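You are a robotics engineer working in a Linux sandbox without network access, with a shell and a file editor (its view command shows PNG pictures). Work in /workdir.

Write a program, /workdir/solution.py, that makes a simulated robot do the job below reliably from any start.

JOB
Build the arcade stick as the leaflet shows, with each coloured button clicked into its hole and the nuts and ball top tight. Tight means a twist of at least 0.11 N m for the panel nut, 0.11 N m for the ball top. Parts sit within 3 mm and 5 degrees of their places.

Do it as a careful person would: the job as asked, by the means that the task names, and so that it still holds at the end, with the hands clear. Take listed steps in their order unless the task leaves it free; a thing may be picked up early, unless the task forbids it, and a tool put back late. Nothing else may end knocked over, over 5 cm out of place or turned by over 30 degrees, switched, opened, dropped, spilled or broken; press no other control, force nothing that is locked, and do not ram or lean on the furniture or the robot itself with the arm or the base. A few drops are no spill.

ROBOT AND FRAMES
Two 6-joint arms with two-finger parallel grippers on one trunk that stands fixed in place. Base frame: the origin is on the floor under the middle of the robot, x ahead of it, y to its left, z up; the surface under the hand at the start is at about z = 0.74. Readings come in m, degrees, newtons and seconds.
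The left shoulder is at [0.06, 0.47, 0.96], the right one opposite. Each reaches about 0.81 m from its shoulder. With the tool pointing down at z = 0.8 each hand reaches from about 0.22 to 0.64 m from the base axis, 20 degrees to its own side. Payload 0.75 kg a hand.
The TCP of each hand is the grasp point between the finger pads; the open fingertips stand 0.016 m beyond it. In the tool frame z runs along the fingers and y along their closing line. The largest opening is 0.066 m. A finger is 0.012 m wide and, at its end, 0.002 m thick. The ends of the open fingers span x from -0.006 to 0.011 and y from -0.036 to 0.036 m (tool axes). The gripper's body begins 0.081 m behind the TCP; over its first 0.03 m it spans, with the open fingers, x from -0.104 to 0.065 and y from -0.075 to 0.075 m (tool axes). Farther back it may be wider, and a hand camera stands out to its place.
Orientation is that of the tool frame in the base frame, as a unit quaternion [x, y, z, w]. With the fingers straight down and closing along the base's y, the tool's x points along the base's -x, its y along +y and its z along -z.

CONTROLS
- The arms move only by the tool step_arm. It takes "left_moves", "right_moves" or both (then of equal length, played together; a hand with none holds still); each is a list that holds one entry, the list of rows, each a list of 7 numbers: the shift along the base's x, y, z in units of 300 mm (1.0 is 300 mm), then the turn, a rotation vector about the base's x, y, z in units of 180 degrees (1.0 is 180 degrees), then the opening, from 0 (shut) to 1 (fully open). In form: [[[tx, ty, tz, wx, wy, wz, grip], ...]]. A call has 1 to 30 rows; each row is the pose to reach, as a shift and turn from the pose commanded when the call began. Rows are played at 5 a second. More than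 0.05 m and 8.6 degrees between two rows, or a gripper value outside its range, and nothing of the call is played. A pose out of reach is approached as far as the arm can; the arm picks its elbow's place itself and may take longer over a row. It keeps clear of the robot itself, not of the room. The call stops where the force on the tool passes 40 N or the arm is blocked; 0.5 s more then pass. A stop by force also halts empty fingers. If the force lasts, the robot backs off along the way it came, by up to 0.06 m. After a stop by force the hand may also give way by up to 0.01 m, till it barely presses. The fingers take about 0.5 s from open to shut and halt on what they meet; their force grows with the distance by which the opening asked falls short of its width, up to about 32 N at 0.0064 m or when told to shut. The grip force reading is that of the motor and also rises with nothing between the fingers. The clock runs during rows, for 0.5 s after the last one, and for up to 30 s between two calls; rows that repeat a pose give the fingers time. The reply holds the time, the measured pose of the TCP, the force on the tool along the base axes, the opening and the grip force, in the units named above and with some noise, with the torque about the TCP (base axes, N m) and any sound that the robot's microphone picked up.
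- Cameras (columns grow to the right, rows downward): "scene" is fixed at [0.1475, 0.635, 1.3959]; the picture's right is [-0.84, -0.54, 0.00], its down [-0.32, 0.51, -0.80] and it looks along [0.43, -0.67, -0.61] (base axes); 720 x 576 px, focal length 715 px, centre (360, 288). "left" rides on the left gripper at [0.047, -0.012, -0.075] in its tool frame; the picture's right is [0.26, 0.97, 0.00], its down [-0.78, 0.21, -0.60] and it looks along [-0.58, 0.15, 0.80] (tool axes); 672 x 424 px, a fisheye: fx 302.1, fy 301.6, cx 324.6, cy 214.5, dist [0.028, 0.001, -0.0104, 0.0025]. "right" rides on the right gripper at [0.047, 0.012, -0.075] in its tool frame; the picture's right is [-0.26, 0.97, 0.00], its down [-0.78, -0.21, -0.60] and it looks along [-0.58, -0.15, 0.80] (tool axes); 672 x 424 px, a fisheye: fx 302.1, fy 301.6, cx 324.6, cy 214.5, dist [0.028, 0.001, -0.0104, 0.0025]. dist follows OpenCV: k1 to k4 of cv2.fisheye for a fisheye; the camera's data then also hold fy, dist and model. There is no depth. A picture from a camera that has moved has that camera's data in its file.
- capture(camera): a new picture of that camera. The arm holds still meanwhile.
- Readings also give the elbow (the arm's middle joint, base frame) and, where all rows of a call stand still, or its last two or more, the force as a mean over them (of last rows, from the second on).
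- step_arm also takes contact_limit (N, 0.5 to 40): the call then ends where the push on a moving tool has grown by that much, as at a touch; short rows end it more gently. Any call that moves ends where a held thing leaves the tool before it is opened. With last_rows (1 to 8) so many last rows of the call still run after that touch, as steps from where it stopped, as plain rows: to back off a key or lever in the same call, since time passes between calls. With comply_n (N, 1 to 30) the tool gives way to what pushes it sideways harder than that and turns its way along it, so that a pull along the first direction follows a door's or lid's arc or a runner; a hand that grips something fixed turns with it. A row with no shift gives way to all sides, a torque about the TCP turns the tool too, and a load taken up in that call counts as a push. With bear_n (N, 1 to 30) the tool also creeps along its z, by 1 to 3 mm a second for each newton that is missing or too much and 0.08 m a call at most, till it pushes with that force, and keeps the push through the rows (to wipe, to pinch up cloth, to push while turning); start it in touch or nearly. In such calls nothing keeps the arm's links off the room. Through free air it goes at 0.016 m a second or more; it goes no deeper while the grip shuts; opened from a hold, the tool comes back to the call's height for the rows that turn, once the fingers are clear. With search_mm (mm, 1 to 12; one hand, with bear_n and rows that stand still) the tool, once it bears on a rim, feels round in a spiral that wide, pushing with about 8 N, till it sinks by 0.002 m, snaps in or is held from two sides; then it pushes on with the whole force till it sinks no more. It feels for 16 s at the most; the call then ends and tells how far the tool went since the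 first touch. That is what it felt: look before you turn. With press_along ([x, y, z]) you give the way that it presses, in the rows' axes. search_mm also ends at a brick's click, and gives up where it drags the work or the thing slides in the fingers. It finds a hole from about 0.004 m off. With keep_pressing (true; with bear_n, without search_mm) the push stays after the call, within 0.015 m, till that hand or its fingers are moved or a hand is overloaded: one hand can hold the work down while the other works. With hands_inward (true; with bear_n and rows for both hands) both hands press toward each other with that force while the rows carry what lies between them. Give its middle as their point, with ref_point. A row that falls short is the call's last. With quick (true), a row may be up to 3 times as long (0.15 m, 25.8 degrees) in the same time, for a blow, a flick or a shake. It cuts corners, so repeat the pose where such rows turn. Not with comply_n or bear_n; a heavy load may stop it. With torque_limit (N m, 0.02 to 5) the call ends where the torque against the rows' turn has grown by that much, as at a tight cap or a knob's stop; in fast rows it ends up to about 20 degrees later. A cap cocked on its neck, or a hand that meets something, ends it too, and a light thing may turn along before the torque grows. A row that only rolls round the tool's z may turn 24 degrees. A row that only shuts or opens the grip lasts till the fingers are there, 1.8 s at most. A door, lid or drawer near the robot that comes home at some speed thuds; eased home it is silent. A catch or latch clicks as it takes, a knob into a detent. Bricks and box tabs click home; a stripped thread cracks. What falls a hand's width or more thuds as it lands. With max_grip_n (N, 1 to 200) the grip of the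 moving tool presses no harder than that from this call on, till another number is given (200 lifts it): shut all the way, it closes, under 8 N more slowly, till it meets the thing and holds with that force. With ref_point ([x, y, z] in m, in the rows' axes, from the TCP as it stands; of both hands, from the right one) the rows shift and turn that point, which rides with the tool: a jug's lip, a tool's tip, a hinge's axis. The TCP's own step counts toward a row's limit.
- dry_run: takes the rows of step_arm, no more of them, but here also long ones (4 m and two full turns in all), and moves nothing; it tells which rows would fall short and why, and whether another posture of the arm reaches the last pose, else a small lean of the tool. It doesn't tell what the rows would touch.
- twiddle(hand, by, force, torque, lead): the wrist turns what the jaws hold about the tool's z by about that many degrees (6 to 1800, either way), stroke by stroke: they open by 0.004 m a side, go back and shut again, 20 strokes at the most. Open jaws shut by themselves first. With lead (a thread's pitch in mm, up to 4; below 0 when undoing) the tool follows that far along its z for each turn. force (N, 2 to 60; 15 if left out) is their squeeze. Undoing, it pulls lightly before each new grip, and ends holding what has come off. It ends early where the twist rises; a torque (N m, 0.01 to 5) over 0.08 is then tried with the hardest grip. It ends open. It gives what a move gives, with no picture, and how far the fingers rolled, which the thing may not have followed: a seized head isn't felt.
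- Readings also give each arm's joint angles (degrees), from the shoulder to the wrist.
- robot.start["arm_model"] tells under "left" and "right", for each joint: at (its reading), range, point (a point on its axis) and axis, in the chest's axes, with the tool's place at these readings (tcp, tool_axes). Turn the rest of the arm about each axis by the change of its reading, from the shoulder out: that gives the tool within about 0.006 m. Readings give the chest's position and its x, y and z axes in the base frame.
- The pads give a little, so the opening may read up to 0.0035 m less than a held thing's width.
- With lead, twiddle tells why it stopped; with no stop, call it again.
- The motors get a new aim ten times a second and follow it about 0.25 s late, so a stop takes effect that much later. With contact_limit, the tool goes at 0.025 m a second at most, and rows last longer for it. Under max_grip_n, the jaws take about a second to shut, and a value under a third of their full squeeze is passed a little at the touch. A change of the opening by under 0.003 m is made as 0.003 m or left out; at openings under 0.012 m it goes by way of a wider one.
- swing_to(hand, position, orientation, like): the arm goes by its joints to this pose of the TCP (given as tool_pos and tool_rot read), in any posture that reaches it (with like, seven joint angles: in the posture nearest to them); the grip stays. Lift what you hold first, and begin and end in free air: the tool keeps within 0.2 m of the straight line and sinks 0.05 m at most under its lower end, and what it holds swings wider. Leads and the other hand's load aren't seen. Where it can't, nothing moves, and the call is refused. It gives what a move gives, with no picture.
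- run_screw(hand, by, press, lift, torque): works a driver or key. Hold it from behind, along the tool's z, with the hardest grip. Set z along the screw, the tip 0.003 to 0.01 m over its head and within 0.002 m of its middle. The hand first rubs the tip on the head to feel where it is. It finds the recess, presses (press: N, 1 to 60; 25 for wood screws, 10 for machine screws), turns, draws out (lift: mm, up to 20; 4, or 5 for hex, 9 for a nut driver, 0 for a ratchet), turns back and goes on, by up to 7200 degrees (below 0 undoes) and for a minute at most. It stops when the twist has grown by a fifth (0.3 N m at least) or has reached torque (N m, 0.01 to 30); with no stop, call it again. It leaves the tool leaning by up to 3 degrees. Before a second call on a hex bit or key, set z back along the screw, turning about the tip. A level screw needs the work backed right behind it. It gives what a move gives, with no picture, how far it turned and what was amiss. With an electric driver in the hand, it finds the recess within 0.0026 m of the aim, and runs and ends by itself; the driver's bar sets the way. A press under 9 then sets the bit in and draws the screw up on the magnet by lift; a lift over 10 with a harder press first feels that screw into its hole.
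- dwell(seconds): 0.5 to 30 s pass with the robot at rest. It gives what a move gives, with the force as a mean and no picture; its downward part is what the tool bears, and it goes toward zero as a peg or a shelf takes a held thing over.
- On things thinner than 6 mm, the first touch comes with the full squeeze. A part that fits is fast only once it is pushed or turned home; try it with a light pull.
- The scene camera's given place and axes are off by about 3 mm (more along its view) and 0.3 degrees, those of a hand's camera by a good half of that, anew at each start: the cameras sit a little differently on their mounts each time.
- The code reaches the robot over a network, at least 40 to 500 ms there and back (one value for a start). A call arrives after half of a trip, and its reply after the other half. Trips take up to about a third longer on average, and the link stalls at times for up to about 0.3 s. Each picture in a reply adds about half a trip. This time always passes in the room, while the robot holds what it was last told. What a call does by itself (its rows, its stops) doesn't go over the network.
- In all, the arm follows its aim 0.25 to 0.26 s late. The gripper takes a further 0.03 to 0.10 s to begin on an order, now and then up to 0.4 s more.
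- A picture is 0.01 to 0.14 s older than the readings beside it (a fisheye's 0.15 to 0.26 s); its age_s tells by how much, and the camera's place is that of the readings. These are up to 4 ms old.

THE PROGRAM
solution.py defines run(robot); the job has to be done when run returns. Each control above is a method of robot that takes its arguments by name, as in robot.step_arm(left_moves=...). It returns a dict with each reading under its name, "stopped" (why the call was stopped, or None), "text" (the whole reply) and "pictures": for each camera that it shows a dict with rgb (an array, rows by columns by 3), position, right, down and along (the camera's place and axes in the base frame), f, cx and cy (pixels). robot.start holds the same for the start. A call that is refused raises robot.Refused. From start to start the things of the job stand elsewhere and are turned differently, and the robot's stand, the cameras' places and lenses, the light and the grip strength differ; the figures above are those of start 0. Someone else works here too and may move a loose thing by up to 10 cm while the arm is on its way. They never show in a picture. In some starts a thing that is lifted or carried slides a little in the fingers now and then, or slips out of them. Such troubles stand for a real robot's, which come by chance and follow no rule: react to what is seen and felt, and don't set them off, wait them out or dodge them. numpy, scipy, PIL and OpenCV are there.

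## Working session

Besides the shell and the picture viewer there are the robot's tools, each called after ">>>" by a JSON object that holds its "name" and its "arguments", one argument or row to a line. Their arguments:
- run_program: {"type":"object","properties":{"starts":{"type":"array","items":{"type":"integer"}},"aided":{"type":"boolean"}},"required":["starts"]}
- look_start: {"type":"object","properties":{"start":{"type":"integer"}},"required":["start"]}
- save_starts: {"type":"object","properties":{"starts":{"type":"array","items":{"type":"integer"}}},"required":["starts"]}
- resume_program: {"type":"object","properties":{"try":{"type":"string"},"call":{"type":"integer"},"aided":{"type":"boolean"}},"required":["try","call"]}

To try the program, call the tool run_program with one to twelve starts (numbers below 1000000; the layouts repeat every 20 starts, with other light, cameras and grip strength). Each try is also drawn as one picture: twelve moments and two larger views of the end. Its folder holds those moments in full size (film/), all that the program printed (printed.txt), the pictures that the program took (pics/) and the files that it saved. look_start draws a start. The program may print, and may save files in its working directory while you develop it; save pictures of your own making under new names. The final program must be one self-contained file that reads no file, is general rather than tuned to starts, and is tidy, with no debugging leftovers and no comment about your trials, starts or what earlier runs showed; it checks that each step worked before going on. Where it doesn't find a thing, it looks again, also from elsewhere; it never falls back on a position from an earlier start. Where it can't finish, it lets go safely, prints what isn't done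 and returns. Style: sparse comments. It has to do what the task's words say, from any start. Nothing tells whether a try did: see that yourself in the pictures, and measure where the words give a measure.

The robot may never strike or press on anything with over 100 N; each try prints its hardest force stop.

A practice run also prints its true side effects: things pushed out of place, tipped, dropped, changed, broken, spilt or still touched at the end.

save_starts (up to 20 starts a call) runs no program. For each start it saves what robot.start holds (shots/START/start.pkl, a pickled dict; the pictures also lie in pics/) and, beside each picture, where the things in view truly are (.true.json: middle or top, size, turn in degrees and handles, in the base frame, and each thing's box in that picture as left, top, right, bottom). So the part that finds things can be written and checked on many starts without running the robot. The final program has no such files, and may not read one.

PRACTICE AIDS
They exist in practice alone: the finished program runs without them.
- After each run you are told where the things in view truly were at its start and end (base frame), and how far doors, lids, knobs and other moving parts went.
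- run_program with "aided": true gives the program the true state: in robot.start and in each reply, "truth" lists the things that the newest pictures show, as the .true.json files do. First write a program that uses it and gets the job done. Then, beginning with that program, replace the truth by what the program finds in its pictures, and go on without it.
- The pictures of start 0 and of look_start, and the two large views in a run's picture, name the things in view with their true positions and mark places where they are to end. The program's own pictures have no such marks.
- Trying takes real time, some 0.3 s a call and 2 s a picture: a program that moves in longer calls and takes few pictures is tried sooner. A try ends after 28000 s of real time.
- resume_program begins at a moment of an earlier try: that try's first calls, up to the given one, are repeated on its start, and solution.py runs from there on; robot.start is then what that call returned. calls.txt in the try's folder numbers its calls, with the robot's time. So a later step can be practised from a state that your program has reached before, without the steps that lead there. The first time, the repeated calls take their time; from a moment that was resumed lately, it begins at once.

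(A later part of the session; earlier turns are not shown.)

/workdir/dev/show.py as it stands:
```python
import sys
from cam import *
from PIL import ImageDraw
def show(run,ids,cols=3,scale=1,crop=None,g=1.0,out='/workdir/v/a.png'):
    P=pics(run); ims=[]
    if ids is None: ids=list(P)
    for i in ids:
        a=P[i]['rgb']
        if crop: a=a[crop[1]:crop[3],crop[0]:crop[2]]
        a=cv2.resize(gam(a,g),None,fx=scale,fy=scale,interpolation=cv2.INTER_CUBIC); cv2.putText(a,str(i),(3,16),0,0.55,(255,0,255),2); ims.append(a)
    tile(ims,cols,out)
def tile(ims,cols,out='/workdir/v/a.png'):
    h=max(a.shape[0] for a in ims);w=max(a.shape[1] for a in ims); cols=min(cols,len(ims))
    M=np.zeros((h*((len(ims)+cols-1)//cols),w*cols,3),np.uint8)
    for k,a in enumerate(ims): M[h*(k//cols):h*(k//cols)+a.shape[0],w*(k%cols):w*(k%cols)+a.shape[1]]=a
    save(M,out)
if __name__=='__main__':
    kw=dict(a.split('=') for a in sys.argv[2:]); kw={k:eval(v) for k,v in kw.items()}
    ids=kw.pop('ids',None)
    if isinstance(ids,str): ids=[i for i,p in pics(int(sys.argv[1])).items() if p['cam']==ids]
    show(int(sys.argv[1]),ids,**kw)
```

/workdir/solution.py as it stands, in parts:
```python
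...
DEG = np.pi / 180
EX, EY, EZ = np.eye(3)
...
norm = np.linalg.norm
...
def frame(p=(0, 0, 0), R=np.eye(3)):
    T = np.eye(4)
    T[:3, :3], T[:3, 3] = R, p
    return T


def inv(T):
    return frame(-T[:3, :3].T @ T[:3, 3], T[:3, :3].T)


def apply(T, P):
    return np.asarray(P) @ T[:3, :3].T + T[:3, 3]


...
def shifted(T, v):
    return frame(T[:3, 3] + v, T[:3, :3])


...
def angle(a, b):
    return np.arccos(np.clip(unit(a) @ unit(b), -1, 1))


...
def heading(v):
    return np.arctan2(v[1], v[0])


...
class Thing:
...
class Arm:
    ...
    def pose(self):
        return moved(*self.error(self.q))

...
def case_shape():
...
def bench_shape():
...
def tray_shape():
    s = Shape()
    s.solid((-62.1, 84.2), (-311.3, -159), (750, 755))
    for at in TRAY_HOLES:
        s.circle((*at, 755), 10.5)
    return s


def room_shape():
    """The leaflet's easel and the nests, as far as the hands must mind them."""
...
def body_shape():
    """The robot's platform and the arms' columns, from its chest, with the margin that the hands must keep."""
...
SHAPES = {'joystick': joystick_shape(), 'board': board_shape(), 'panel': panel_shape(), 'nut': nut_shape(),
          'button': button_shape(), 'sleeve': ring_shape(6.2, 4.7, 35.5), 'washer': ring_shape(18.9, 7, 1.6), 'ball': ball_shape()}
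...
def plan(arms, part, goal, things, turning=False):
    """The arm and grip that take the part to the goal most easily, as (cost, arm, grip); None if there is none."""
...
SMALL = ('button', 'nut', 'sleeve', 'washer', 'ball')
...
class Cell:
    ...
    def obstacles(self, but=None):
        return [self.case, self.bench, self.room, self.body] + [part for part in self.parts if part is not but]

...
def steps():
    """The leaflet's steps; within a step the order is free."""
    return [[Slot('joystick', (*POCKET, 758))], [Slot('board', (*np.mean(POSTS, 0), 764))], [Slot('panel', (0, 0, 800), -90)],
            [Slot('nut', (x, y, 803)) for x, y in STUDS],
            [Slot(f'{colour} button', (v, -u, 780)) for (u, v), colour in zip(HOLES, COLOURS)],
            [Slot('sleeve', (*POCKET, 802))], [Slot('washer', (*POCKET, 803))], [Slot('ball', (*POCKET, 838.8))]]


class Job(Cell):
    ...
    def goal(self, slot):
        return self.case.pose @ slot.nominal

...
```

View /tmp/m220.png

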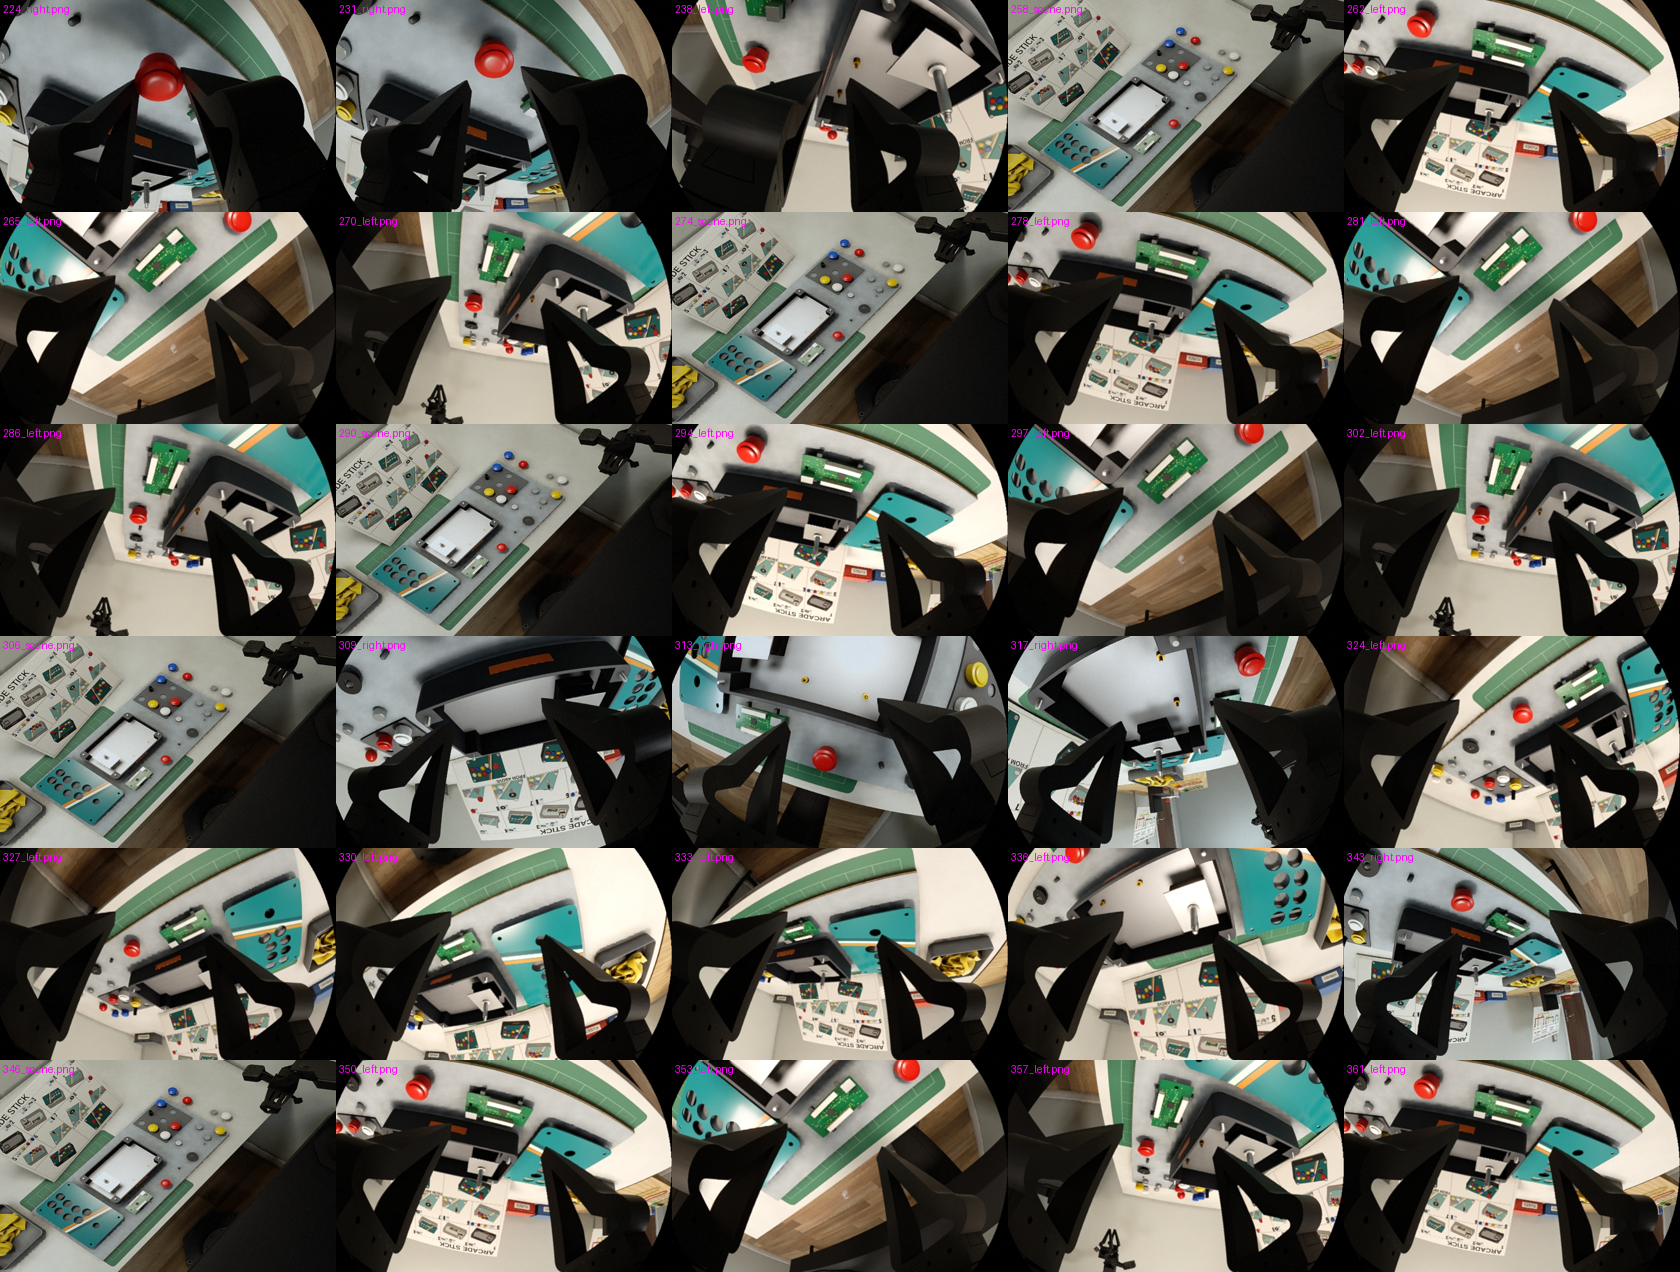

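View /tmp/m214.png

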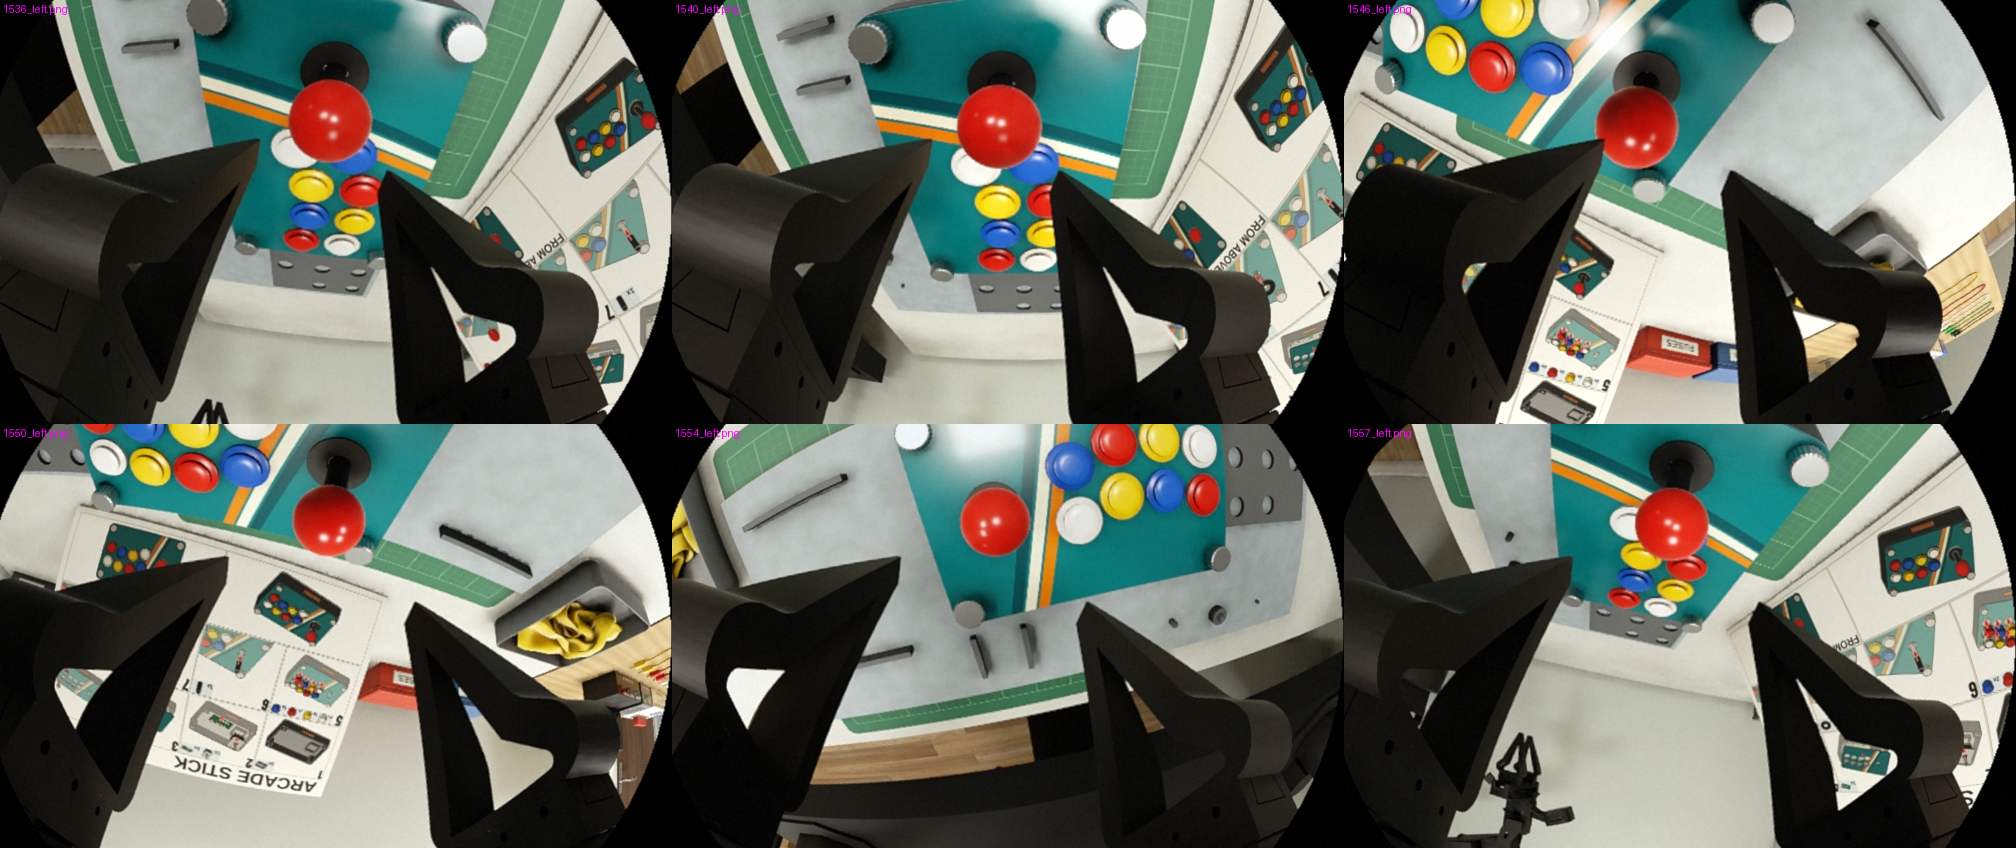

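```bash
cd /workdir; cat dev/t125.py; cat dev/common.py | head -70; sed -n 1485,1645p solution.py
```

```text
from rl import *
import os,json
d='/workdir/runs/055_start200/pics/'
fs=sorted([f for f in os.listdir(d) if f.endswith('.png')],key=lambda f:int(f.split('_')[0]))
ims=[]
for f in fs:
    n=int(f.split('_')[0])
    if 299<=n<=400:
        j=json.load(open(d+f[:-3]+'json')); print(f,j['position'],j['along'])
        ims.append(label(cv2.resize(cv2.imread(d+f)[...,::-1].copy(),(448,283)),f))
tile(ims[:12],4)

CELL = []
def K(p): return apply(inv(CELL[0].bench.pose), p) * 1e3
def tell(p): return f'{p.name} {K(p.middle).round(1)} t{p.tilt / DEG:.0f} s{getattr(p, "share", 0):.2f}'
def state(c):
    arms = [{k: v for k, v in vars(a).items() if k not in ('robot', 'held', 'reply', 'grip')} for a in c.arms]
    parts = [{k: v for k, v in vars(p).items() if k != 'shape'} for p in c.parts]
    slots = [(c.parts.index(s.part) if s.part else None, s.done, s.tries) for s in c.slots]
    return len(Spy.calls), c.bench.pose, c.case.pose, arms, parts, slots, {k: v for k, v in vars(c).items() if k in ('lost_at', 'scene', 'barred')}
def restore(robot):
    import base64, zlib
    n, kit, case, arms, parts, slots, lost = _pickle.loads(zlib.decompress(base64.b64decode(CK)))
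    Spy.calls += [0] * n; c = object.__new__(Job); c.robot = robot; CELL.append(c); c.barred = []; vars(c).update(lost); c.steps = steps()
    c.body = Thing('body', body_shape(), frame((0, 0, .96))); c.case, c.bench, c.room, c.tray = (Thing(k, s, kit) for k, s in (('case', case_shape()), ('bench', bench_shape()), ('room', room_shape()), ('tray', tray_shape()))); c.case.pose = case
    c.parts = []
    for p in parts: t = Thing(p['kind'], SHAPES[p['kind']], None); vars(t).update(p); c.parts.append(t)
    for s, (k, s.done, s.tries) in zip(c.slots, slots): s.part = None if k is None else c.parts[k]
    c.arms = c.left, c.right = object.__new__(Arm), object.__new__(Arm); r = robot.dwell(seconds=0.5)
    for a, s in zip(c.arms, arms): vars(a).update(s); a.robot = robot; a.held = a.grip = None; a.read(r)
    return c
T0 = _time.time()
def note(*a):
    try: note_(*a)
    except Exception as e: say('HARNESS', a[0], repr(e))
class Stop(BaseException): pass
TROUBLES = []
def note_(tag, *a):
    if tag == 'TROUBLE': TROUBLES.append(a)
    if tag == 'SLOT' and len(TROUBLES) > 7: raise Stop()
    if tag == 'look':
        arm, v, f = a
        say('look', arm.name, K(arm.at), *(('innov', mmdeg(-f.d), 'n %d sh %.2f' % (f.count, f.share)) if f else ()), '' if v.sure else 'BAD')
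        w = copy.copy(v)
        if v.sure: w.pose = inv(moved(np.eye(4), f.d, f.pivot)) @ v.pose
        c = CELL[0]
        keep('look', view=w, hand=arm.name, q=arm.q, sure=v.sure, kit=c.bench.pose, case=c.case.pose, parts=[(p.kind, p.pose, p.colour, p.fitted) for p in c.parts])
    elif tag == 'scene': say('scene', *((mmdeg(a[1].d), a[1].share) if a[1] else ())); keep('scene', view=a[0], case=CELL[0].case.pose)
    elif tag == 'refit':
        p, vs, f = a
        say('  refit', p.kind, *((mmdeg(f.d), 'n %d sh %.2f' % (f.count, f.share), '->', K(moved(p.pose, f.d, f.pivot)[:3, 3])) if f else ('none',)))
        if f: keep('refit', kind=p.kind, before=p.pose, pose=moved(p.pose, f.d, f.pivot))
    elif tag == 'at pick': say('  at pick err', mmdeg(gap(a[0].pose, a[1])), a[2])
    elif tag == 'shut': say('  shut width %.1f of %.1f' % (a[0].width * 1e3, a[1].width * 1e3), a[0].reply[a[0].name + '_grasp_force'])
    elif tag == 'sink': say('sink', K(a[0] / 1e3), *a[1:])
    elif tag == 'blob': say('blob', K(a[0]).round(), a[1], ' '.join(f"{p.kind[:3]}:{p.share:.2f}/{p.merit:.0f}/t{p.tilt / DEG:.0f}" for p in a[2] if p))
    elif tag in ('found', 'gone'): say(tag, tell(a[0]))
    elif tag == 'shaft': say(tag, a[0])
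    elif tag == 'plan': say('PLAN', tell(a[0]), a[2].name, 'cost %.2f lean %.0f' % (a[1], angle(a[3].pose[:3, 2], -EZ) / DEG))
    elif tag == 'stage': say('STAGE', tell(a[0]), a[1].name, 'lean %.0f' % (angle(a[2].pose[:3, 2], -EZ) / DEG), '->', tell(a[0].put(a[3])))
    elif tag == 'SLOT':
        say('SLOT', a[1].name, a[1].nominal[:2, 3] * 1e3, 'clock', a[0].robot.clock, 'real %.0f cpu %.0f mem %.0f' % (_time.time() - T0, _time.process_time(), __import__('resource').getrusage(0).ru_maxrss / 1e3))
        say('truth', [(x['name'][:9], x['centre'], x['yaw'], x['tilt']) for x in a[0].robot.truth or () if x['name'] == 'top panel' or x['centre'][2] > .79])
        _pickle.dump(state(a[0]), open(f'ck_{len(Spy.calls)}.pkl', 'wb'))
    else: say(tag, *a)

def run(robot):
    try: run_(robot)
    except Stop: say('STOPPED'); print('stopped')
    except Exception:
        import traceback; say('CRASH', traceback.format_exc()); print('crash')
    def forget(self, part):
        self.parts.remove(part)
        self.lost_at = part.middle

    def lacks(self, name):
        return sum(part.name == name for part in self.parts) < NEEDED[name]

    def missing(self, kinds=SHAPES):
        return [kind for kind in kinds if any(name.endswith(kind) and self.lacks(name) for name in NEEDED)]

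    def accept(self, part, least, checked=False):
        if not part or not self.lacks(part.name) or any(norm(part.middle - place) < 0.01 for place in self.barred):
            return False
        plain = part.kind == 'ball' or part.kind in ('sleeve', 'nut') and part.tilt > 45 * DEG
        covered = part.kind != 'washer' and any(p.hides(part.middle[None], part.middle + EZ, 0) for p in self.parts)
        least += 0.07 * plain - 0.03 * min(self.fruitless[part.name], 3) * (checked and part.kind == 'button')
        if part.share < least or covered or any(overlap(part, p) for p in self.parts):
            return False
        if part.tilt < 5 * DEG:
            part.pose = moved(part.pose, np.r_[0, 0, 0, np.cross(part.axis, EZ)], part.middle)
        part.fitted, part.checked = False, checked
        self.parts.append(part)
        return True

    def clumps(self, views, tried=()):
        """Places where something unknown shows, the clearest first."""
        xs, ys = np.arange(-300, 170, 3), np.arange(-560, 420, 3)
        area = apply(self.bench.pose, grid(xs, ys, [0]) * MM).reshape(len(xs), len(ys), 3)
        for place in blobs(views, self.obstacles() + [self.tray], area):
            if min(t.distance(place[None])[0] for t in self.obstacles()) > 0 and all(norm(place - p) > 8 * MM for p in tried):
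                yield place

    def identify(self, views):
        """Adds the missing parts that stand plainly in the views, then takes a close look at what else shows."""
        for part in [p for p in self.parts if not p.fitted]:
            shown = best_views(views, part.middle, part.size, self.obstacles(part))
            again = polish(part, shown, self.obstacles(part), spread(2, 2))
            if len(shown) > 2 and (not again or again.share < 0.3):
                self.forget(part)
        for kind in self.missing(NESTS):
            part = Thing(kind, SHAPES[kind], frame(self.place(*NESTS[kind]), self.bench.pose[:3, :3]))
            self.accept(polish(part, best_views(views, part.middle, part.size, self.obstacles()), self.obstacles(), spread(2, 1)), 0.4)
        doubtful = self.gather(views)
        for group in (('panel',), ('board',), ('joystick',), SMALL):
            places, tried = itertools.islice(self.clumps(views), 10 * bool(self.missing(group))), []
            guesses = [recognise(self.missing(group), place, views, self.obstacles(), group is SMALL) for place in places]
            for guess in sorted(filter(None, guesses + doubtful * (group is SMALL)), key=lambda p: -p.share):
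                new = all(t.distance(guess.middle[None])[0] > 0 for t in self.obstacles() + tried)
                if new and len(tried) < 6 and self.missing(group) and (self.lacks(guess.name) or guess.tilt > 20 * DEG):
                    tried.append(guess)
                    views = views + self.inspect(guess.middle, 0.17 if group is SMALL else 0.21)
                    if self.accept(recognise(self.missing(group), guess.middle, views, self.obstacles(), True), 0.42, True):
                        self.gather(views)

    def gather(self, views):
        """Adds the small parts that stand upright, each of which makes its neighbours show better; returns the near misses."""
        tried, doubtful = [], []
        for _ in range(3):
            for place in itertools.islice(self.clumps(views, tried), 20 * bool(self.missing(SMALL))):
                tried.append(place)
                guess = recognise(self.missing(SMALL), place, views, self.obstacles(), False)
                if guess and not self.accept(guess, 0.53) and guess.share > 0.35:
                    doubtful.append(guess)
        return doubtful

    def search(self, name=None, near=None):
        """Looks for the named part, first around a place, or for all parts; then farther and farther afield."""
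        nearest = STATIONS + OUTSKIRTS
        if near is not None:
            nearest = sorted(nearest, key=lambda s: norm(self.place(*s[1:3], 760) - near))[:6]
        views = []
        for stations in [sorted(nearest)] * (near is not None) + [STATIONS, OUTSKIRTS]:
            for side, x, y, lean, twist in stations:
                views += self.glance(self.arms[side > 0], self.place(x, y, 760), 0.24, lean, 0, twist)
            self.identify(views + self.overview())
            if not (self.lacks(name) if name else self.missing()):
                return
        self.fruitless.update(filter(self.lacks, NEEDED))


SQUEEZE = {'joystick': 32, 'board': 25, 'panel': 32, 'nut': 28, 'button': 25, 'sleeve': 12, 'washer': 18, 'ball': 15}
CENTRE = [(0, 0, 0)]
# In mm: the heights above home at which a part is let go and at which it is lined up, its play, and the points that count.
SEATS = {'joystick': (0, 18.5, 0.45, [(x, y, 0) for x in (-22, 22) for y in (-22, 22)]), 'board': (0, 11, 0.7, [(0, 38, 0), (0, -38, 0)]),
         'panel': (0, 18, 0.8, [(y, x, 0) for x, y in STUDS]), 'nut': (5.7, 12.5, 0.45, CENTRE), 'button': (6.5, 20, 0.5, [(0, 0, 7)]),
         'sleeve': (18, 47, 0.5, CENTRE), 'washer': (20, 46, 0.5, CENTRE), 'ball': (5.5, 12, 0.4, CENTRE)}
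HOME, AWKWARD, TWIST = 2.4 * MM, 1.7, 0.14
# Seconds on the clock after which no further attempt is begun.
PATIENCE = 10000
SCREWED = ('nut', 'ball')
FASTENED = SCREWED + ('button',)
SPINS = {'joystick': (0, 180), 'board': (0,), 'panel': (0,)}


class Slot:
    """A part's place in the finished stick."""

    def __init__(self, name, at, yaw=0):
        self.name, self.kind = name, name.split()[-1]
        self.nominal = frame(np.array(at) * MM, rot(EZ * yaw * DEG))
        self.part, self.done, self.tries = None, False, 0


def steps():
    """The leaflet's steps; within a step the order is free."""
    return [[Slot('joystick', (*POCKET, 758))], [Slot('board', (*np.mean(POSTS, 0), 764))], [Slot('panel', (0, 0, 800), -90)],
            [Slot('nut', (x, y, 803)) for x, y in STUDS],
            [Slot(f'{colour} button', (v, -u, 780)) for (u, v), colour in zip(HOLES, COLOURS)],
            [Slot('sleeve', (*POCKET, 802))], [Slot('washer', (*POCKET, 803))], [Slot('ball', (*POCKET, 838.8))]]


class Job(Cell):
    def __init__(self, robot):
        super().__init__(robot)
        self.steps = steps()

    def goal(self, slot):
        return self.case.pose @ slot.nominal

    @property
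    def slots(self):
        return sum(self.steps, [])

    def loose(self, slot):
        """The parts that would do for the slot and have no place yet."""
        return [p for p in self.parts if p.name == slot.name and all(p is not s.part for s in self.slots)]

    def forget(self, part):
        super().forget(part)
        for slot in self.slots:
            slot.part = None if slot.part is part else slot.part

    def check_grasp(self, arm, free=True, pushed=False):
        """Measures how the part sits in the fingers, and returns the view. A bigger slip has to explain it clearly better."""
        part, view, best = arm.held, self.look(arm, free, pushed), None
        R, pivot = np.kron(np.eye(2), arm.pose[:3, :3]), part.middle if part.kind == 'ball' else apply(arm.pose, PAD)
        if arm.width < 3 * MM:
            raise Trouble(f'the {part.name} left the fingers')
        for slip in (((1.5, 0.5, 1.5), (1, 2.5, 1.5)), ((4, 0.5, 4), (2, 10, 2)), ((2, 1, 2), 9)):
            fit = align([view], [part], R @ spread(*slip) @ R.T, self.obstacles(part), pivot)
            if fit and (not best or fit.merit > 1.15 * best.merit + 2):
                best = fit
        if not best or best.share < 0.27:
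            raise Trouble(f'the {part.name} is not in the fingers as expected')
        part.pose = moved(part.pose, best.d, best.pivot)
        arm.grasp = inv(arm.pose) @ part.pose
        return view

    def comes_along(self, arm):
        """Pulls lightly on the held part; tells whether the hand rises and the part is seen to rise with it."""
        start, before = arm.pose, arm.held.at[2]
        for height in (5, 8, 11, 14):
            arm.move(shifted(start, height * MM * EZ), 0.02, free=False)
            if arm.at[2] - start[2, 3] > 5.5 * MM:
                self.check_grasp(arm, False)
                return arm.held.at[2] - before > 4 * MM
            if height > 5 and arm.force[2] < -6:
                break
        arm.move(start, 0.02, free=False)
        return False
```

```bash
cd /workdir; sed -n 1146,1325p solution.py
```

```text
TINTS = {'button': ('red', 'yellow', 'blue', 'white'), 'ball': ('red',), 'nut': ('white', 'black'), 'sleeve': ('black',)}
TILTS = {'button': range(0, 181, 18), 'nut': range(0, 181, 18), 'sleeve': (0, 30, 60, 75, 90), 'washer': (0, 14, 28, 42), 'ball': (0,),
         'joystick': (0, 15, 32, 70, 95, 120), 'board': (0, 15), 'panel': (0, 8)}


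def grid(*axes):
    return np.stack(np.meshgrid(*axes, indexing='ij'), -1).reshape(-1, len(axes))


def scene_view(picture):
    return View(picture, frame(picture['position'], np.transpose([picture['right'], picture['down'], picture['along']])))


def locate(view, things, centres):
    """The pose on the table, near one of the centres, that lays the things on the scene's picture; None if they do not show."""
    offsets = grid(*[np.arange(-0.08, 0.08, 0.005)] * 2, [0])
    found = []
    for centre, yaw in itertools.product(centres, np.arange(-30, 31, 3) * DEG):
        pose = frame(centre, rot(EZ * yaw))
        score = scan([view], [t.put(pose @ t.pose) for t in things], offsets, 3, 150)[0]
        found.append((score.max(), shifted(pose, offsets[score.argmax()])))
    pose = max(found, key=lambda f: f[0])[1]
    fit = align([view], [t.put(pose @ t.pose) for t in things], spread((5, 5, 3), (0.3, 0.3, 2)), pivot=pose[:3, 3] + MAT * EZ)
    if not fit or fit.share < 0.25:
        return None
    pose = moved(pose, fit.d, fit.pivot)
    return frame(apply(pose, MAT * EZ) * (1, 1, 0), rot(EZ * heading(pose[:3, 0])))


def ground(P, things):
    """The height of the highest level block under each point."""
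    z = np.full(len(P), TABLE)
    for thing in things:
        Q = apply(inv(thing.pose), P)[:, :2]
        drums = [((x - r, y - r), (x + r, y + r, top)) for x, y, r, _, top in thing.shape.drums]
        for low, high in thing.shape.boxes + drums if thing.axis[2] > 0.99 else ():
            z = np.maximum(z, ((Q > low[:2]) & (Q < high[:2])).all(1) * (high[2] + thing.at[2]))
    return z


def resting(thing, things):
    """The thing, raised or lowered till it rests on the others."""
    P = apply(thing.pose, thing.shape.skin)
    return thing.put(shifted(thing.pose, (ground(P, things) - P[:, 2]).max() * EZ))


def blobs(views, known, P):
    """The places on the grid P where the views agree on a clump of edges that the known things do not explain."""
    shape, P = P.shape[:2], P.reshape(-1, 3).copy()
    P[:, 2] = ground(P, [t for t in known if t.kind in ('case', 'bench', 'panel')]) + 0.012
    total, count = np.zeros((2, len(P)))
    for view in views:
        size, way = view.edge_field()
        for u, v in np.round(view.project(seen_edges(view, [t for t in known if len(t.shape.P) or t.shape.balls])[0])).astype(int):
            size[max(v - 3, 0):v + 4, max(u - 3, 0):u + 4] = 0
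        plain, c, s = (cv2.GaussianBlur(size * k, (0, 0), 9) for k in (1, np.cos(way), np.sin(way)))
        uv = view.project(P)
        seen = view.shows(uv) & (norm(P - view.eye, axis=1) < view.focal[0] / 700)
        total += seen * np.log(view.sample(plain - np.hypot(c, s), uv.reshape(*shape, 2)).ravel() + 0.01)
        count += seen
    value = ndimage.gaussian_filter((np.exp(total / np.maximum(count, 1)) * (count > 1)).reshape(shape), 1.5)
    peaks = np.nonzero(((value == ndimage.maximum_filter(value, 5)) & (value > 0.04)).ravel())[0]
    return P[peaks[np.argsort(-value.ravel()[peaks])]]


def best_views(views, place, size, known, count=4):
    """The views that show the place best, from different sides."""
    P = place + size * grid((-0.4, 0, 0.4), (-0.4, 0, 0.4), (0, 0.4))
    worth = []
    for view in views:
        seen = view.shows(view.project(P))
        for thing in known:
            seen &= ~thing.hides(P, view.eye, -2 * MM) | (thing.distance(P) < 0)
        worth.append(seen.mean() ** 2 / max(norm(place - view.eye) * 300 / view.focal[0], 0.15) ** 1.5)
    worth, chosen = np.array(worth), []
    while len(chosen) < count and worth.max(initial=0) > 1.0:
        chosen.append(views[worth.argmax()])
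        apart = np.array([angle(v.eye - place, chosen[-1].eye - place) for v in views])
        worth *= 1 - np.exp(-(apart / (20 * DEG)) ** 2) * [0.7 + 0.3 * (v is chosen[-1]) for v in views]
    return chosen


def turns(kind, tilts):
    """Orientations of a part, spread evenly over these tilts in degrees."""
    spins = {'joystick': range(0, 180, 15), 'board': range(0, 360, 12), 'panel': range(0, 360, 4)}.get(kind, (0,))
    return [rot(level(way) * tilt * DEG) @ rot(EZ * spin * DEG) for tilt in tilts for spin in spins
            for way in np.linspace(0, 2 * np.pi, max(1, round(20 * np.sin(tilt * DEG))), endpoint=False)]


def tint(P, views, known):
    """The name of the colour that the pictures show at these points."""
    pixels = []
    for view in views:
        uv = view.project(P)
        seen = view.shows(uv)
        for thing in known:
            seen &= ~thing.hides(P, view.eye, MM)
        white = np.percentile(view.rgb[::8, ::8][view.free[::8, ::8]], 80, axis=0)
        pixels.append(view.sample(view.rgb, uv[None])[0][seen] / white)
    r, g, b = np.vstack(pixels).T
    shares = {'red': r > 1.6 * np.maximum(g, b) + 0.05, 'blue': b > 1.5 * r + 0.08,
              'yellow': (g > 1.5 * b + 0.05) & (r > 0.8 * g) & (r < 1.6 * g)}
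    shares = {name: mask.sum() / (len(r) + 1) for name, mask in shares.items()}
    name = max(shares, key=shares.get)
    return name if shares[name] > 0.35 else 'black' if (r + g + b < 0.9).sum() > 0.6 * len(r) else 'white'


def polish(part, views, known, cov):
    """A copy of the part, fitted to the pictures and with its colour; None if it cannot be what they show."""
    near = [t for t in known if t.kind != 'room' and t.distance(part.middle[None])[0] < part.size + 0.05]
    for reaches in ((5, 4, 3), (3, 2, 2)) if part.size < 0.05 else ((9, 7, 5), (5, 4, 3), (3, 2, 2)):
        sets = [seen_edges(view, [part], near) for view in views]
        shown = [(view, edges) for view, edges in zip(views, sets) if len(edges[0]) > 5]
        if not shown:
            return None
        fit = Fit(*zip(*shown), part.middle, cov, np.zeros(6), reaches, slack=1.5)
        part = part.put(moved(part.pose, fit.d, fit.pivot))
    part.merit, part.share = fit.matched - 0.35 * fit.count, fit.matched / (fit.count + 10)
    if part.kind in TINTS:
        part.colour = tint(part.middle + 0.7 * (apply(part.pose, part.shape.skin) - part.middle), views, near)
    return part if part.colour in TINTS.get(part.kind, [None]) else None


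def hunt(kind, place, views, known, tilts):
    """The part of this kind that fits the pictures best near the place, or None."""
    part = Thing(kind, SHAPES[kind], frame())
    small = part.size < 0.05
    step, reach = (3 * MM, 5) if small else (6 * MM, round(0.4 * part.size / (6 * MM)))
    side = step * np.arange(-reach, reach + 1)
    offsets = grid(side, side, (-0.01, -0.005, 0, 0.005) if small else (-0.007, 0.002))
    floor = [t for t in known if t.kind in ('case', 'bench', 'panel') or (kind, t.kind) == ('washer', 'sleeve')]
    found = []
    for R in turns(kind, tilts):
        guess = resting(part.put(frame(place - R @ part.middle, R)), floor)
        score, weight = scan(views, [guess], offsets, 2 if small else 4, 40 if small else 60)
        found.append((score.max() / np.sqrt(weight + 1), guess.put(shifted(guess.pose, offsets[score.argmax()]))))
    found = sorted(found, key=lambda f: -f[0])[:8]
    fits = [polish(guess, views, known, spread(0.7 * step / MM, (6, 6, 5) if max(tilts) else (3, 3, 5))) for _, guess in found]
    return max(filter(None, fits), key=lambda p: p.merit, default=None)


def recognise(kinds, place, views, known, tumbled):
    """The part, of one of these kinds, that explains best what the views show at the place; None if none does."""
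    views = kinds and best_views(views, place, Thing(None, SHAPES[kinds[0]], frame()).size, known)
    if len(views) < 2:
        return None
    colour = tint(place + grid(*[(-0.005, 0, 0.005)] * 3), views, [])
    if colour in ('red', 'yellow') or colour == 'blue' and place[2] < RIM:
        kinds = [kind for kind in kinds if colour in TINTS.get(kind, [colour])]
    fits = [hunt(kind, place, views, known, TILTS[kind] if tumbled else (0,)) for kind in kinds]
    return max(filter(None, fits), key=lambda p: p.merit, default=None)


def overlap(a, b):
    distances = a.distance(apply(b.pose, b.shape.skin)), b.distance(apply(a.pose, a.shape.skin)), a.distance(b.middle[None])
    return np.concatenate(distances).min() < -3 * MM


SMALL = ('button', 'nut', 'sleeve', 'washer', 'ball')
LANDMARKS = ('panel', 'nut', 'button', 'sleeve')
NEEDED = collections.Counter(['joystick', 'board', 'panel', 'sleeve', 'washer', 'ball'] + ['nut'] * 4 + [f'{c} button' for c in COLOURS])
NESTS = {'board': (-150, 90, 760), 'panel': (-35, 238, 763.5), 'washer': (-167, -165, 760)}
# Where the hands look for parts: the hand's side, a place in the kit, and the hand's lean and twist.
STATIONS = [(-1, -60, 230, 15, 0), (-1, -220, 90, 10, 0), (-1, -220, -10, 10, 0), (-1, -170, -80, 35, 0),
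            (1, -200, 40, 30, 0), (1, -220, -30, 0, 0), (1, -150, -120, 25, -45), (1, -190, -170, 0, 0), (1, -80, -120, 0, 0),
            (1, -80, -250, 0, 0), (1, -140, -230, 30, 50), (1, -190, -320, 0, 0), (1, -140, -370, 25, -30), (1, -80, -380, 0, 0),
            (1, -40, -350, 25, 30), (1, 50, -370, 0, 0), (1, 40, -230, 0, 0), (1, 10, -280, 30, -40)]
OUTSKIRTS = [*((1, x, -490, lean, 0) for x in (-190, -50, 90) for lean in (0, 25)),
             *((side, x, -60 * side, 0, 0) for side in (1, -1) for x in (-30, 60)),
             *((-1, x, y, lean, 0) for x, y in ((-200, 200), (-170, 330), (-20, 330), (40, 200)) for lean in (0, 25))]


class Cell:
    """The two arms, and what is known of the things before them."""

    def __init__(self, robot):
        self.robot = robot
        self.left = Arm(robot, 'left')
        self.arms = self.left, Arm(robot, 'right')
        self.case, self.bench = Thing('case', case_shape(), frame()), Thing('bench', bench_shape(), frame())
```

```bash
cd /workdir; for d in runs/*start*; do n=${d##*start}; if [ $((n%20)) -eq 0 ]; then echo $d $(ls $d | grep ck_ | sort -t_ -k2 -n | head -4); fi; done | tail -8; cat dev/rl.py | head -30; sed -n 1326,1372p solution.py; grep -n "def clearance" -A25 solution.py; grep -n "^class Arm" -A45 solution.py; ls shots | tr '\n' ' '
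```

```text
runs/037_start0 ck_226.pkl ck_294.pkl
runs/039_start100 ck_120.pkl ck_171.pkl ck_237.pkl ck_282.pkl
runs/040_start100 ck_124.pkl ck_161.pkl ck_242.pkl ck_287.pkl
runs/043_start120 ck_158.pkl ck_195.pkl ck_263.pkl ck_340.pkl
runs/046_start160 ck_124.pkl ck_169.pkl ck_249.pkl ck_319.pkl
runs/052_start180 ck_124.pkl ck_239.pkl ck_308.pkl ck_373.pkl
runs/055_start200
runs/058_start220
from lib import *
import pickle,glob
from show import tile,gam,save
np.set_printoptions(precision=2,suppress=True,linewidth=220)
def rdir(run,st='*'): return sorted(glob.glob(f'/workdir/runs/{run:03d}_start{st}'))[0]
def log(run,st='*'):
    with open(rdir(run,st)+'/log.pkl','rb') as f:
        while True:
            try: yield pickle.load(f)
            except (EOFError,pickle.UnpicklingError): return
def mkview(d):
    v=View(dict(rgb=d['rgb'],f=d['focal'][0],fy=d['focal'][1],cx=d['centre'][0],cy=d['centre'][1],dist=d['dist'],model='fisheye' if d['dist'] is not None else None),d['pose'])
    v.free=np.unpackbits(d['free'])[:v.free.size].reshape(v.free.shape).astype(bool); v.tool=d['tool']; v.width=d['width']; return v
def entries(run,st='*',tag=None): return [(t,n,kw) for t,n,kw in log(run,st) if t!='call' and (tag is None or t==tag)]
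def mmdeg(d): return np.r_[d[:3]*1e3,d[3:]/DEG]
def zoom(v,X,half,px=320,g=.6,things=(),others=(),up=EZ):
    X=np.array(X,float); d=unit(X-v.eye); ex=unit(np.cross(d,up)); ey=np.cross(d,ex); s=2*half/px; o=X-ex*half-ey*half
    G=o+np.arange(px)[None,:,None]*ex*s+np.arange(px)[:,None,None]*ey*s
    a=gam(cv2.remap(v.rgb,v.project(G).astype(np.float32),None,cv2.INTER_CUBIC),g)
    if things:
        P=seen_edges(v,things,others)[0]; r=P-v.eye; Q=v.eye+r*(((X-v.eye)@d)/(r@d))[:,None]-o
        for u in np.c_[Q@ex,Q@ey]/s:
            if np.abs(u).max()<3000: cv2.circle(a,tuple(np.round(u*16).astype(int)),18,(255,0,255),-1,cv2.LINE_AA,4)
    return a
def overlay(v,things=(),others=(),scale=1,g=.7,mask=False):
    a=cv2.resize(gam(v.rgb,g),None,fx=scale,fy=scale,interpolation=cv2.INTER_CUBIC)
    if mask:
        m=cv2.resize(v.free.astype(np.uint8),a.shape[1::-1]); a[cv2.morphologyEx(m,cv2.MORPH_GRADIENT,np.ones((2,2),np.uint8))>0]=(0,255,0)
    if things:
        for u in v.project(seen_edges(v,things,others)[0]): cv2.circle(a,tuple(np.round(((u+.5)*scale-.5)*16).astype(int)),14,(255,0,255),-1,cv2.LINE_AA,4)
        self.room, self.tray = Thing('room', room_shape(), frame()), Thing('tray', tray_shape(), frame())
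        self.body = Thing('body', body_shape(), frame(robot.start['chest position']))
        self.parts, self.barred, self.scene, self.lost_at = [], [], None, None
        self.fruitless = collections.Counter()

    def place(self, x, y, z):
        """A point given in mm of the kit."""
        return apply(self.bench.pose, np.array([x, y, z]) * MM)

    def obstacles(self, but=None):
        return [self.case, self.bench, self.room, self.body] + [part for part in self.parts if part is not but]

    @staticmethod
    def home(arm):
        """Beside the bench, and out of the scene camera's way."""
        way = (10 if arm.name == 'right' else 60) * DEG
        return frame(arm.shoulder + 0.3 * level(way), tool_turn(way, 0))

    def lowest(self, arm, T):
        points = hand_points(arm.width, arm.side)[0]
        if arm.held:
            points = np.vstack([points, apply(arm.grasp, arm.held.shape.skin)])
        return apply(T, points)[:, 2].min()

    def travel(self, arm, T, width=None):
        """Goes to T over everything on the bench, with the other arm out of the way."""
        arm.reaches(T)
        self.park([other for other in self.arms if other is not arm])
        self.fly(arm, T, width)

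    def park(self, arms):
        for arm in arms:
            if norm(arm.at - self.home(arm)[:3, 3]) > 0.04:
                self.fly(arm, self.home(arm))

    def fly(self, arm, T, width=None):
        tops = [apply(p.pose, p.shape.skin)[:, 2].max() for p in self.parts if p is not arm.held]
        clear, start = max([0.84] + tops) + 0.022, arm.pose
        for extra in (0, 0.02, 0.05, 0.08):
            up, over = (arm.within_reach(shifted(P, max(0, clear + extra - self.lowest(arm, P)) * EZ)) for P in (start, T))
            arc = arm.arc(over, up)
            poses = [moved(*arm.error(q)) for q in arc]
            if min(self.lowest(arm, P) for P in poses) > clear - 0.004 and clearance(arm, poses, OPEN, [self.room, self.body]) > 0:
                break
        arm.follow(arm.line(up, 0.12), rest=False)
        if arm.adrift or norm(arm.at - up[:3, 3]) > 0.015:
            arm.take_over(arm.aim)
998:def clearance(arm, poses, width, things):
999-    P, room = hand_points(width, arm.side)
1000-    P, room = np.vstack([apply(T, P) for T in poses]), np.tile(room, len(poses))
1001-    least = 1.0
1002-    for thing in things:
1003-        Q = apply(inv(thing.pose), P)
1004-        near = ((Q > thing.shape.bounds[0] - 0.012) & (Q < thing.shape.bounds[1] + 0.012)).all(1)
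1005-        if near.any():
1006-            least = min(least, (thing.shape.distance(Q[near]) - room[near]).min())
1007-    return least
1008-
1009-
1010-class Grip:
1011-    """The tool's pose in a part's frame, the part's width between the pads, and the openings before and after."""
1012-
1013-    def __init__(self, point, R, width, cost=0.0, opening=None, scrapes=False):
1014-        self.pose, self.width, self.cost, self.scrapes = frame(np.array(point) * MM - R @ PAD, R), width * MM, cost, scrapes
1015-        self.open, self.loose = np.array([opening or width + 9, opening or width + 4.5]) * MM
1016-
1017-
1018-def web_grip(a, b, way, lean, roll, depth):
1019-    """Fingers that reach so deep into two holes of the panel. Their edges bear on the rims; slanted ones lever the panel out."""
1020-    ahead, R = level(heading(b - a) + way), tool_turn(heading(b - a) + way, lean, roll)
1021-    corners = np.array([(FINGER[row, side], 0, FINGER[row, 0]) - PAD for row, side in ((1, 1), (0, 1), (0, 2), (1, 2))]) @ R.T / MM
1022-    outline = np.linspace(corners[:-1], corners[1:], 200).reshape(-1, 3)
1023-    height = 3 - depth - corners[:, 2].min()
517:class Arm:
518-    """One arm: its kinematics, what pictures have taught about its errors, and moves that allow for its friction."""
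519-
520-    PRIOR = np.r_[np.array([1.0, 1.0, 1.0, 2.5, 2.5, 2.5]) * DEG, 7 * MM, 7 * MM, 4 * MM, [0.4 * DEG] * 2, [1 * MM] * 3, [0.2 * DEG] * 3]
521-    LOCAL = spread(0.6, 0.15)
522-    # What one push on the case may add to the variance of its place, and so to that of every pose found from it.
523-    CREEP = spread((0.7, 0.7, 0), (0, 0, 0.15))
524-    # A moving joint trails its aim by the sag, and by the band against its way.
525-    SAG = np.array([0, -1.3, -0.35, 0, -0.15, 0]) * DEG
526-    BAND = np.array([0.17, 0.92, 0.36, 0.1, 0.12, 0.13]) * DEG
527-    TRIM = np.repeat([7 * MM, 1.5 * DEG], 3)
528-    EXTRA = np.array([0.05, 0.6, 0.15, 0.2, 0.2, 0.2]) * DEG
529-
530-    def __init__(self, robot, name):
531-        self.robot, self.name = robot, name
532-        self.side = 1 if name == 'right' else -1
533-        self.signs = np.array([self.side, 1, 1, self.side, 1, self.side])
534-        model = robot.start['arm_model'][name]
535-        shoulder, elbow, wrist = (np.array(model['point'][k]) for k in (1, 3, 5))
536-        self.shoulder = shoulder + np.round(robot.start['chest position'], 3)
537-        self.links = norm(elbow - shoulder), norm(wrist - elbow), norm(model['tcp'] - wrist)
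538-        out = level(self.side * model['at'][0] * DEG)
539-        self.crook = np.arctan2((elbow - shoulder) @ out, (elbow - shoulder)[2]) - model['at'][1] * DEG
540-        mirror = np.diag([1.0, self.side, 1, 1])
541-        self.mount = mirror @ MOUNT @ np.diag([self.side, 1.0, 1, 1])
542-        self.offsets, self.seen, self.creep, self.shunned = np.zeros(6), [], 0.0, []
543-        self.solve()
544-        self.sag, self.band = self.SAG.copy(), self.BAND.copy()
545-        self.opening, self.heard = OPEN, ''
546-        self.held = self.grip = self.grasp = self.taken_at = None
547-        self.trim, self.trims, self.trimmed_at = np.zeros(6), 0, np.zeros(6)
548-        self.read(robot.start)
549-        self.aim, self.adrift = self.forward(self.q)[0], False
550-
551-    def forward(self, q):
552-        """Tool pose and Jacobian."""
553-        yaw = rot(EZ * q[0])
554-        fore = yaw @ rot(EY * (q[1] + q[2]))
555-        elbow = self.shoulder + self.links[0] * yaw @ (np.sin(q[1] + self.crook), 0, np.cos(q[1] + self.crook))
556-        wrist = elbow + self.links[1] * fore[:, 2]
557-        hand = fore @ rot(EZ * q[3]) @ rot(EY * q[4])
558-        tcp = wrist + self.links[2] * hand[:, 2]
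559-        axes = np.array([EZ, yaw[:, 1], yaw[:, 1], fore[:, 2], hand[:, 1], hand[:, 2]])
560-        places = np.array([self.shoulder, self.shoulder, elbow, wrist, wrist, wrist])
561-        return frame(tcp, hand @ rot(EZ * q[5])), np.vstack([np.cross(axes, tcp - places).T, axes.T])
562-
0 1 10 1000 1001 1002 1003 1004 1005 1006 1007 1008 1009 1010 1011 1012 1013 1014 1015 1016 1017 1018 1019 1020 1021 1022 1023 1024 1025 1026 1027 1028 1029 1030 1031 1032 1033 1034 1035 1036 1037 1038 1039 1040 1041 1042 1043 1044 1045 1046 1047 1048 1049 1050 1051 1052 1053 1054 1055 1056 1057 1058 1059 11 12 13 14 15 16 17 171 18 19 2 204 3 4 5 6 7 8 9 
```

```bash
cd /workdir/dev; cat > t126.py <<'E'
import sys,pickle,importlib.util,time
spec=importlib.util.spec_from_file_location('S',sys.argv[1] if len(sys.argv)>1 else '/workdir/solution.py'); S=importlib.util.module_from_spec(spec); spec.loader.exec_module(S)
globals().update({k:v for k,v in vars(S).items() if not k.startswith('__')})
np.set_printoptions(precision=3,suppress=True,linewidth=200)
def load(f):
    n,kit,case,arms,parts,slots,lost=pickle.load(open(f,'rb'))
    c=object.__new__(Job); c.barred=[]; c.steps=steps()
    c.body=Thing('body',body_shape(),frame((0,0,.96))); c.case,c.bench,c.room,c.tray=(Thing(k,s,kit) for k,s in (('case',case_shape()),('bench',bench_shape()),('room',room_shape()),('tray',tray_shape()))); c.case.pose=case
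    c.parts=[]
    for p in parts: t=Thing(p['kind'],SHAPES[p['kind']],None); vars(t).update(p); c.parts.append(t)
    for s,(k,s.done,s.tries) in zip(c.slots,slots): s.part=None if k is None else c.parts[k]
    c.arms=c.left,c.right=object.__new__(Arm),object.__new__(Arm)
    for a,s in zip(c.arms,arms): vars(a).update(s); a.held=a.grip=None
    return c
for f in ('052_start180/ck_239','052_start180/ck_308','046_start160/ck_169','046_start160/ck_249'):
    c=load(f'/workdir/runs/{f}.pkl'); j,b=[[p for p in c.parts if p.kind==k][0] for k in ('joystick','board')]
    print(f,'kit',c.bench.at,heading(c.bench.pose[:3,0])/DEG,'case',apply(inv(c.bench.pose),c.case.at),heading(c.case.pose[:3,0])/DEG,'joy',j.middle,j.at,'board',b.middle,c.left.shoulder,c.right.shoulder)
c=load('/workdir/runs/052_start180/ck_239.pkl'); j,b=[[p for p in c.parts if p.kind==k][0] for k in ('joystick','board')]
way=c.bench.pose[:3,:3]@(-.79,.61,0); c0,j0=c.case.pose,j.pose
for s in (0,.015,.03,.04,.05,.055):
    c.case.pose=shifted(c0,way*s); j.pose=shifted(j0,way*s)
    things=[t for t in c.obstacles(b) if t.kind not in SMALL]
    g=c.goal(c.slots[1]); out=[]
    for arm in c.arms:
        r=plan([arm],b,g,things); out.append(r and (round(r[0],2),round(angle(r[2].pose[:3,2],-EZ)/DEG),r[2].pose[:3,3]*1e3))
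    print(s,j.at,norm((c.left.shoulder-c.case.at)[:2]),out)
E
timeout 100 python3 t126.py
```

```text
052_start180/ck_239 kit [ 0.603 -0.006  0.   ] -0.036410169586340524 case [0. 0. 0.] -0.036410169586340524 joy [0.606 0.064 0.801] [0.606 0.064 0.758] board [0.454 0.084 0.766] [0.06 0.47 0.96] [ 0.06 -0.47  0.96]
Traceback (most recent call last):
  File "/workdir/dev/t126.py", line 16, in <module>
    c=load(f'/workdir/runs/{f}.pkl'); j,b=[[p for p in c.parts if p.kind==k][0] for k in ('joystick','board')]
                                           ~~~~~~~~~~~~~~~~~~~~~~~~~~~~~~~~~^^^
IndexError: list index out of range
```

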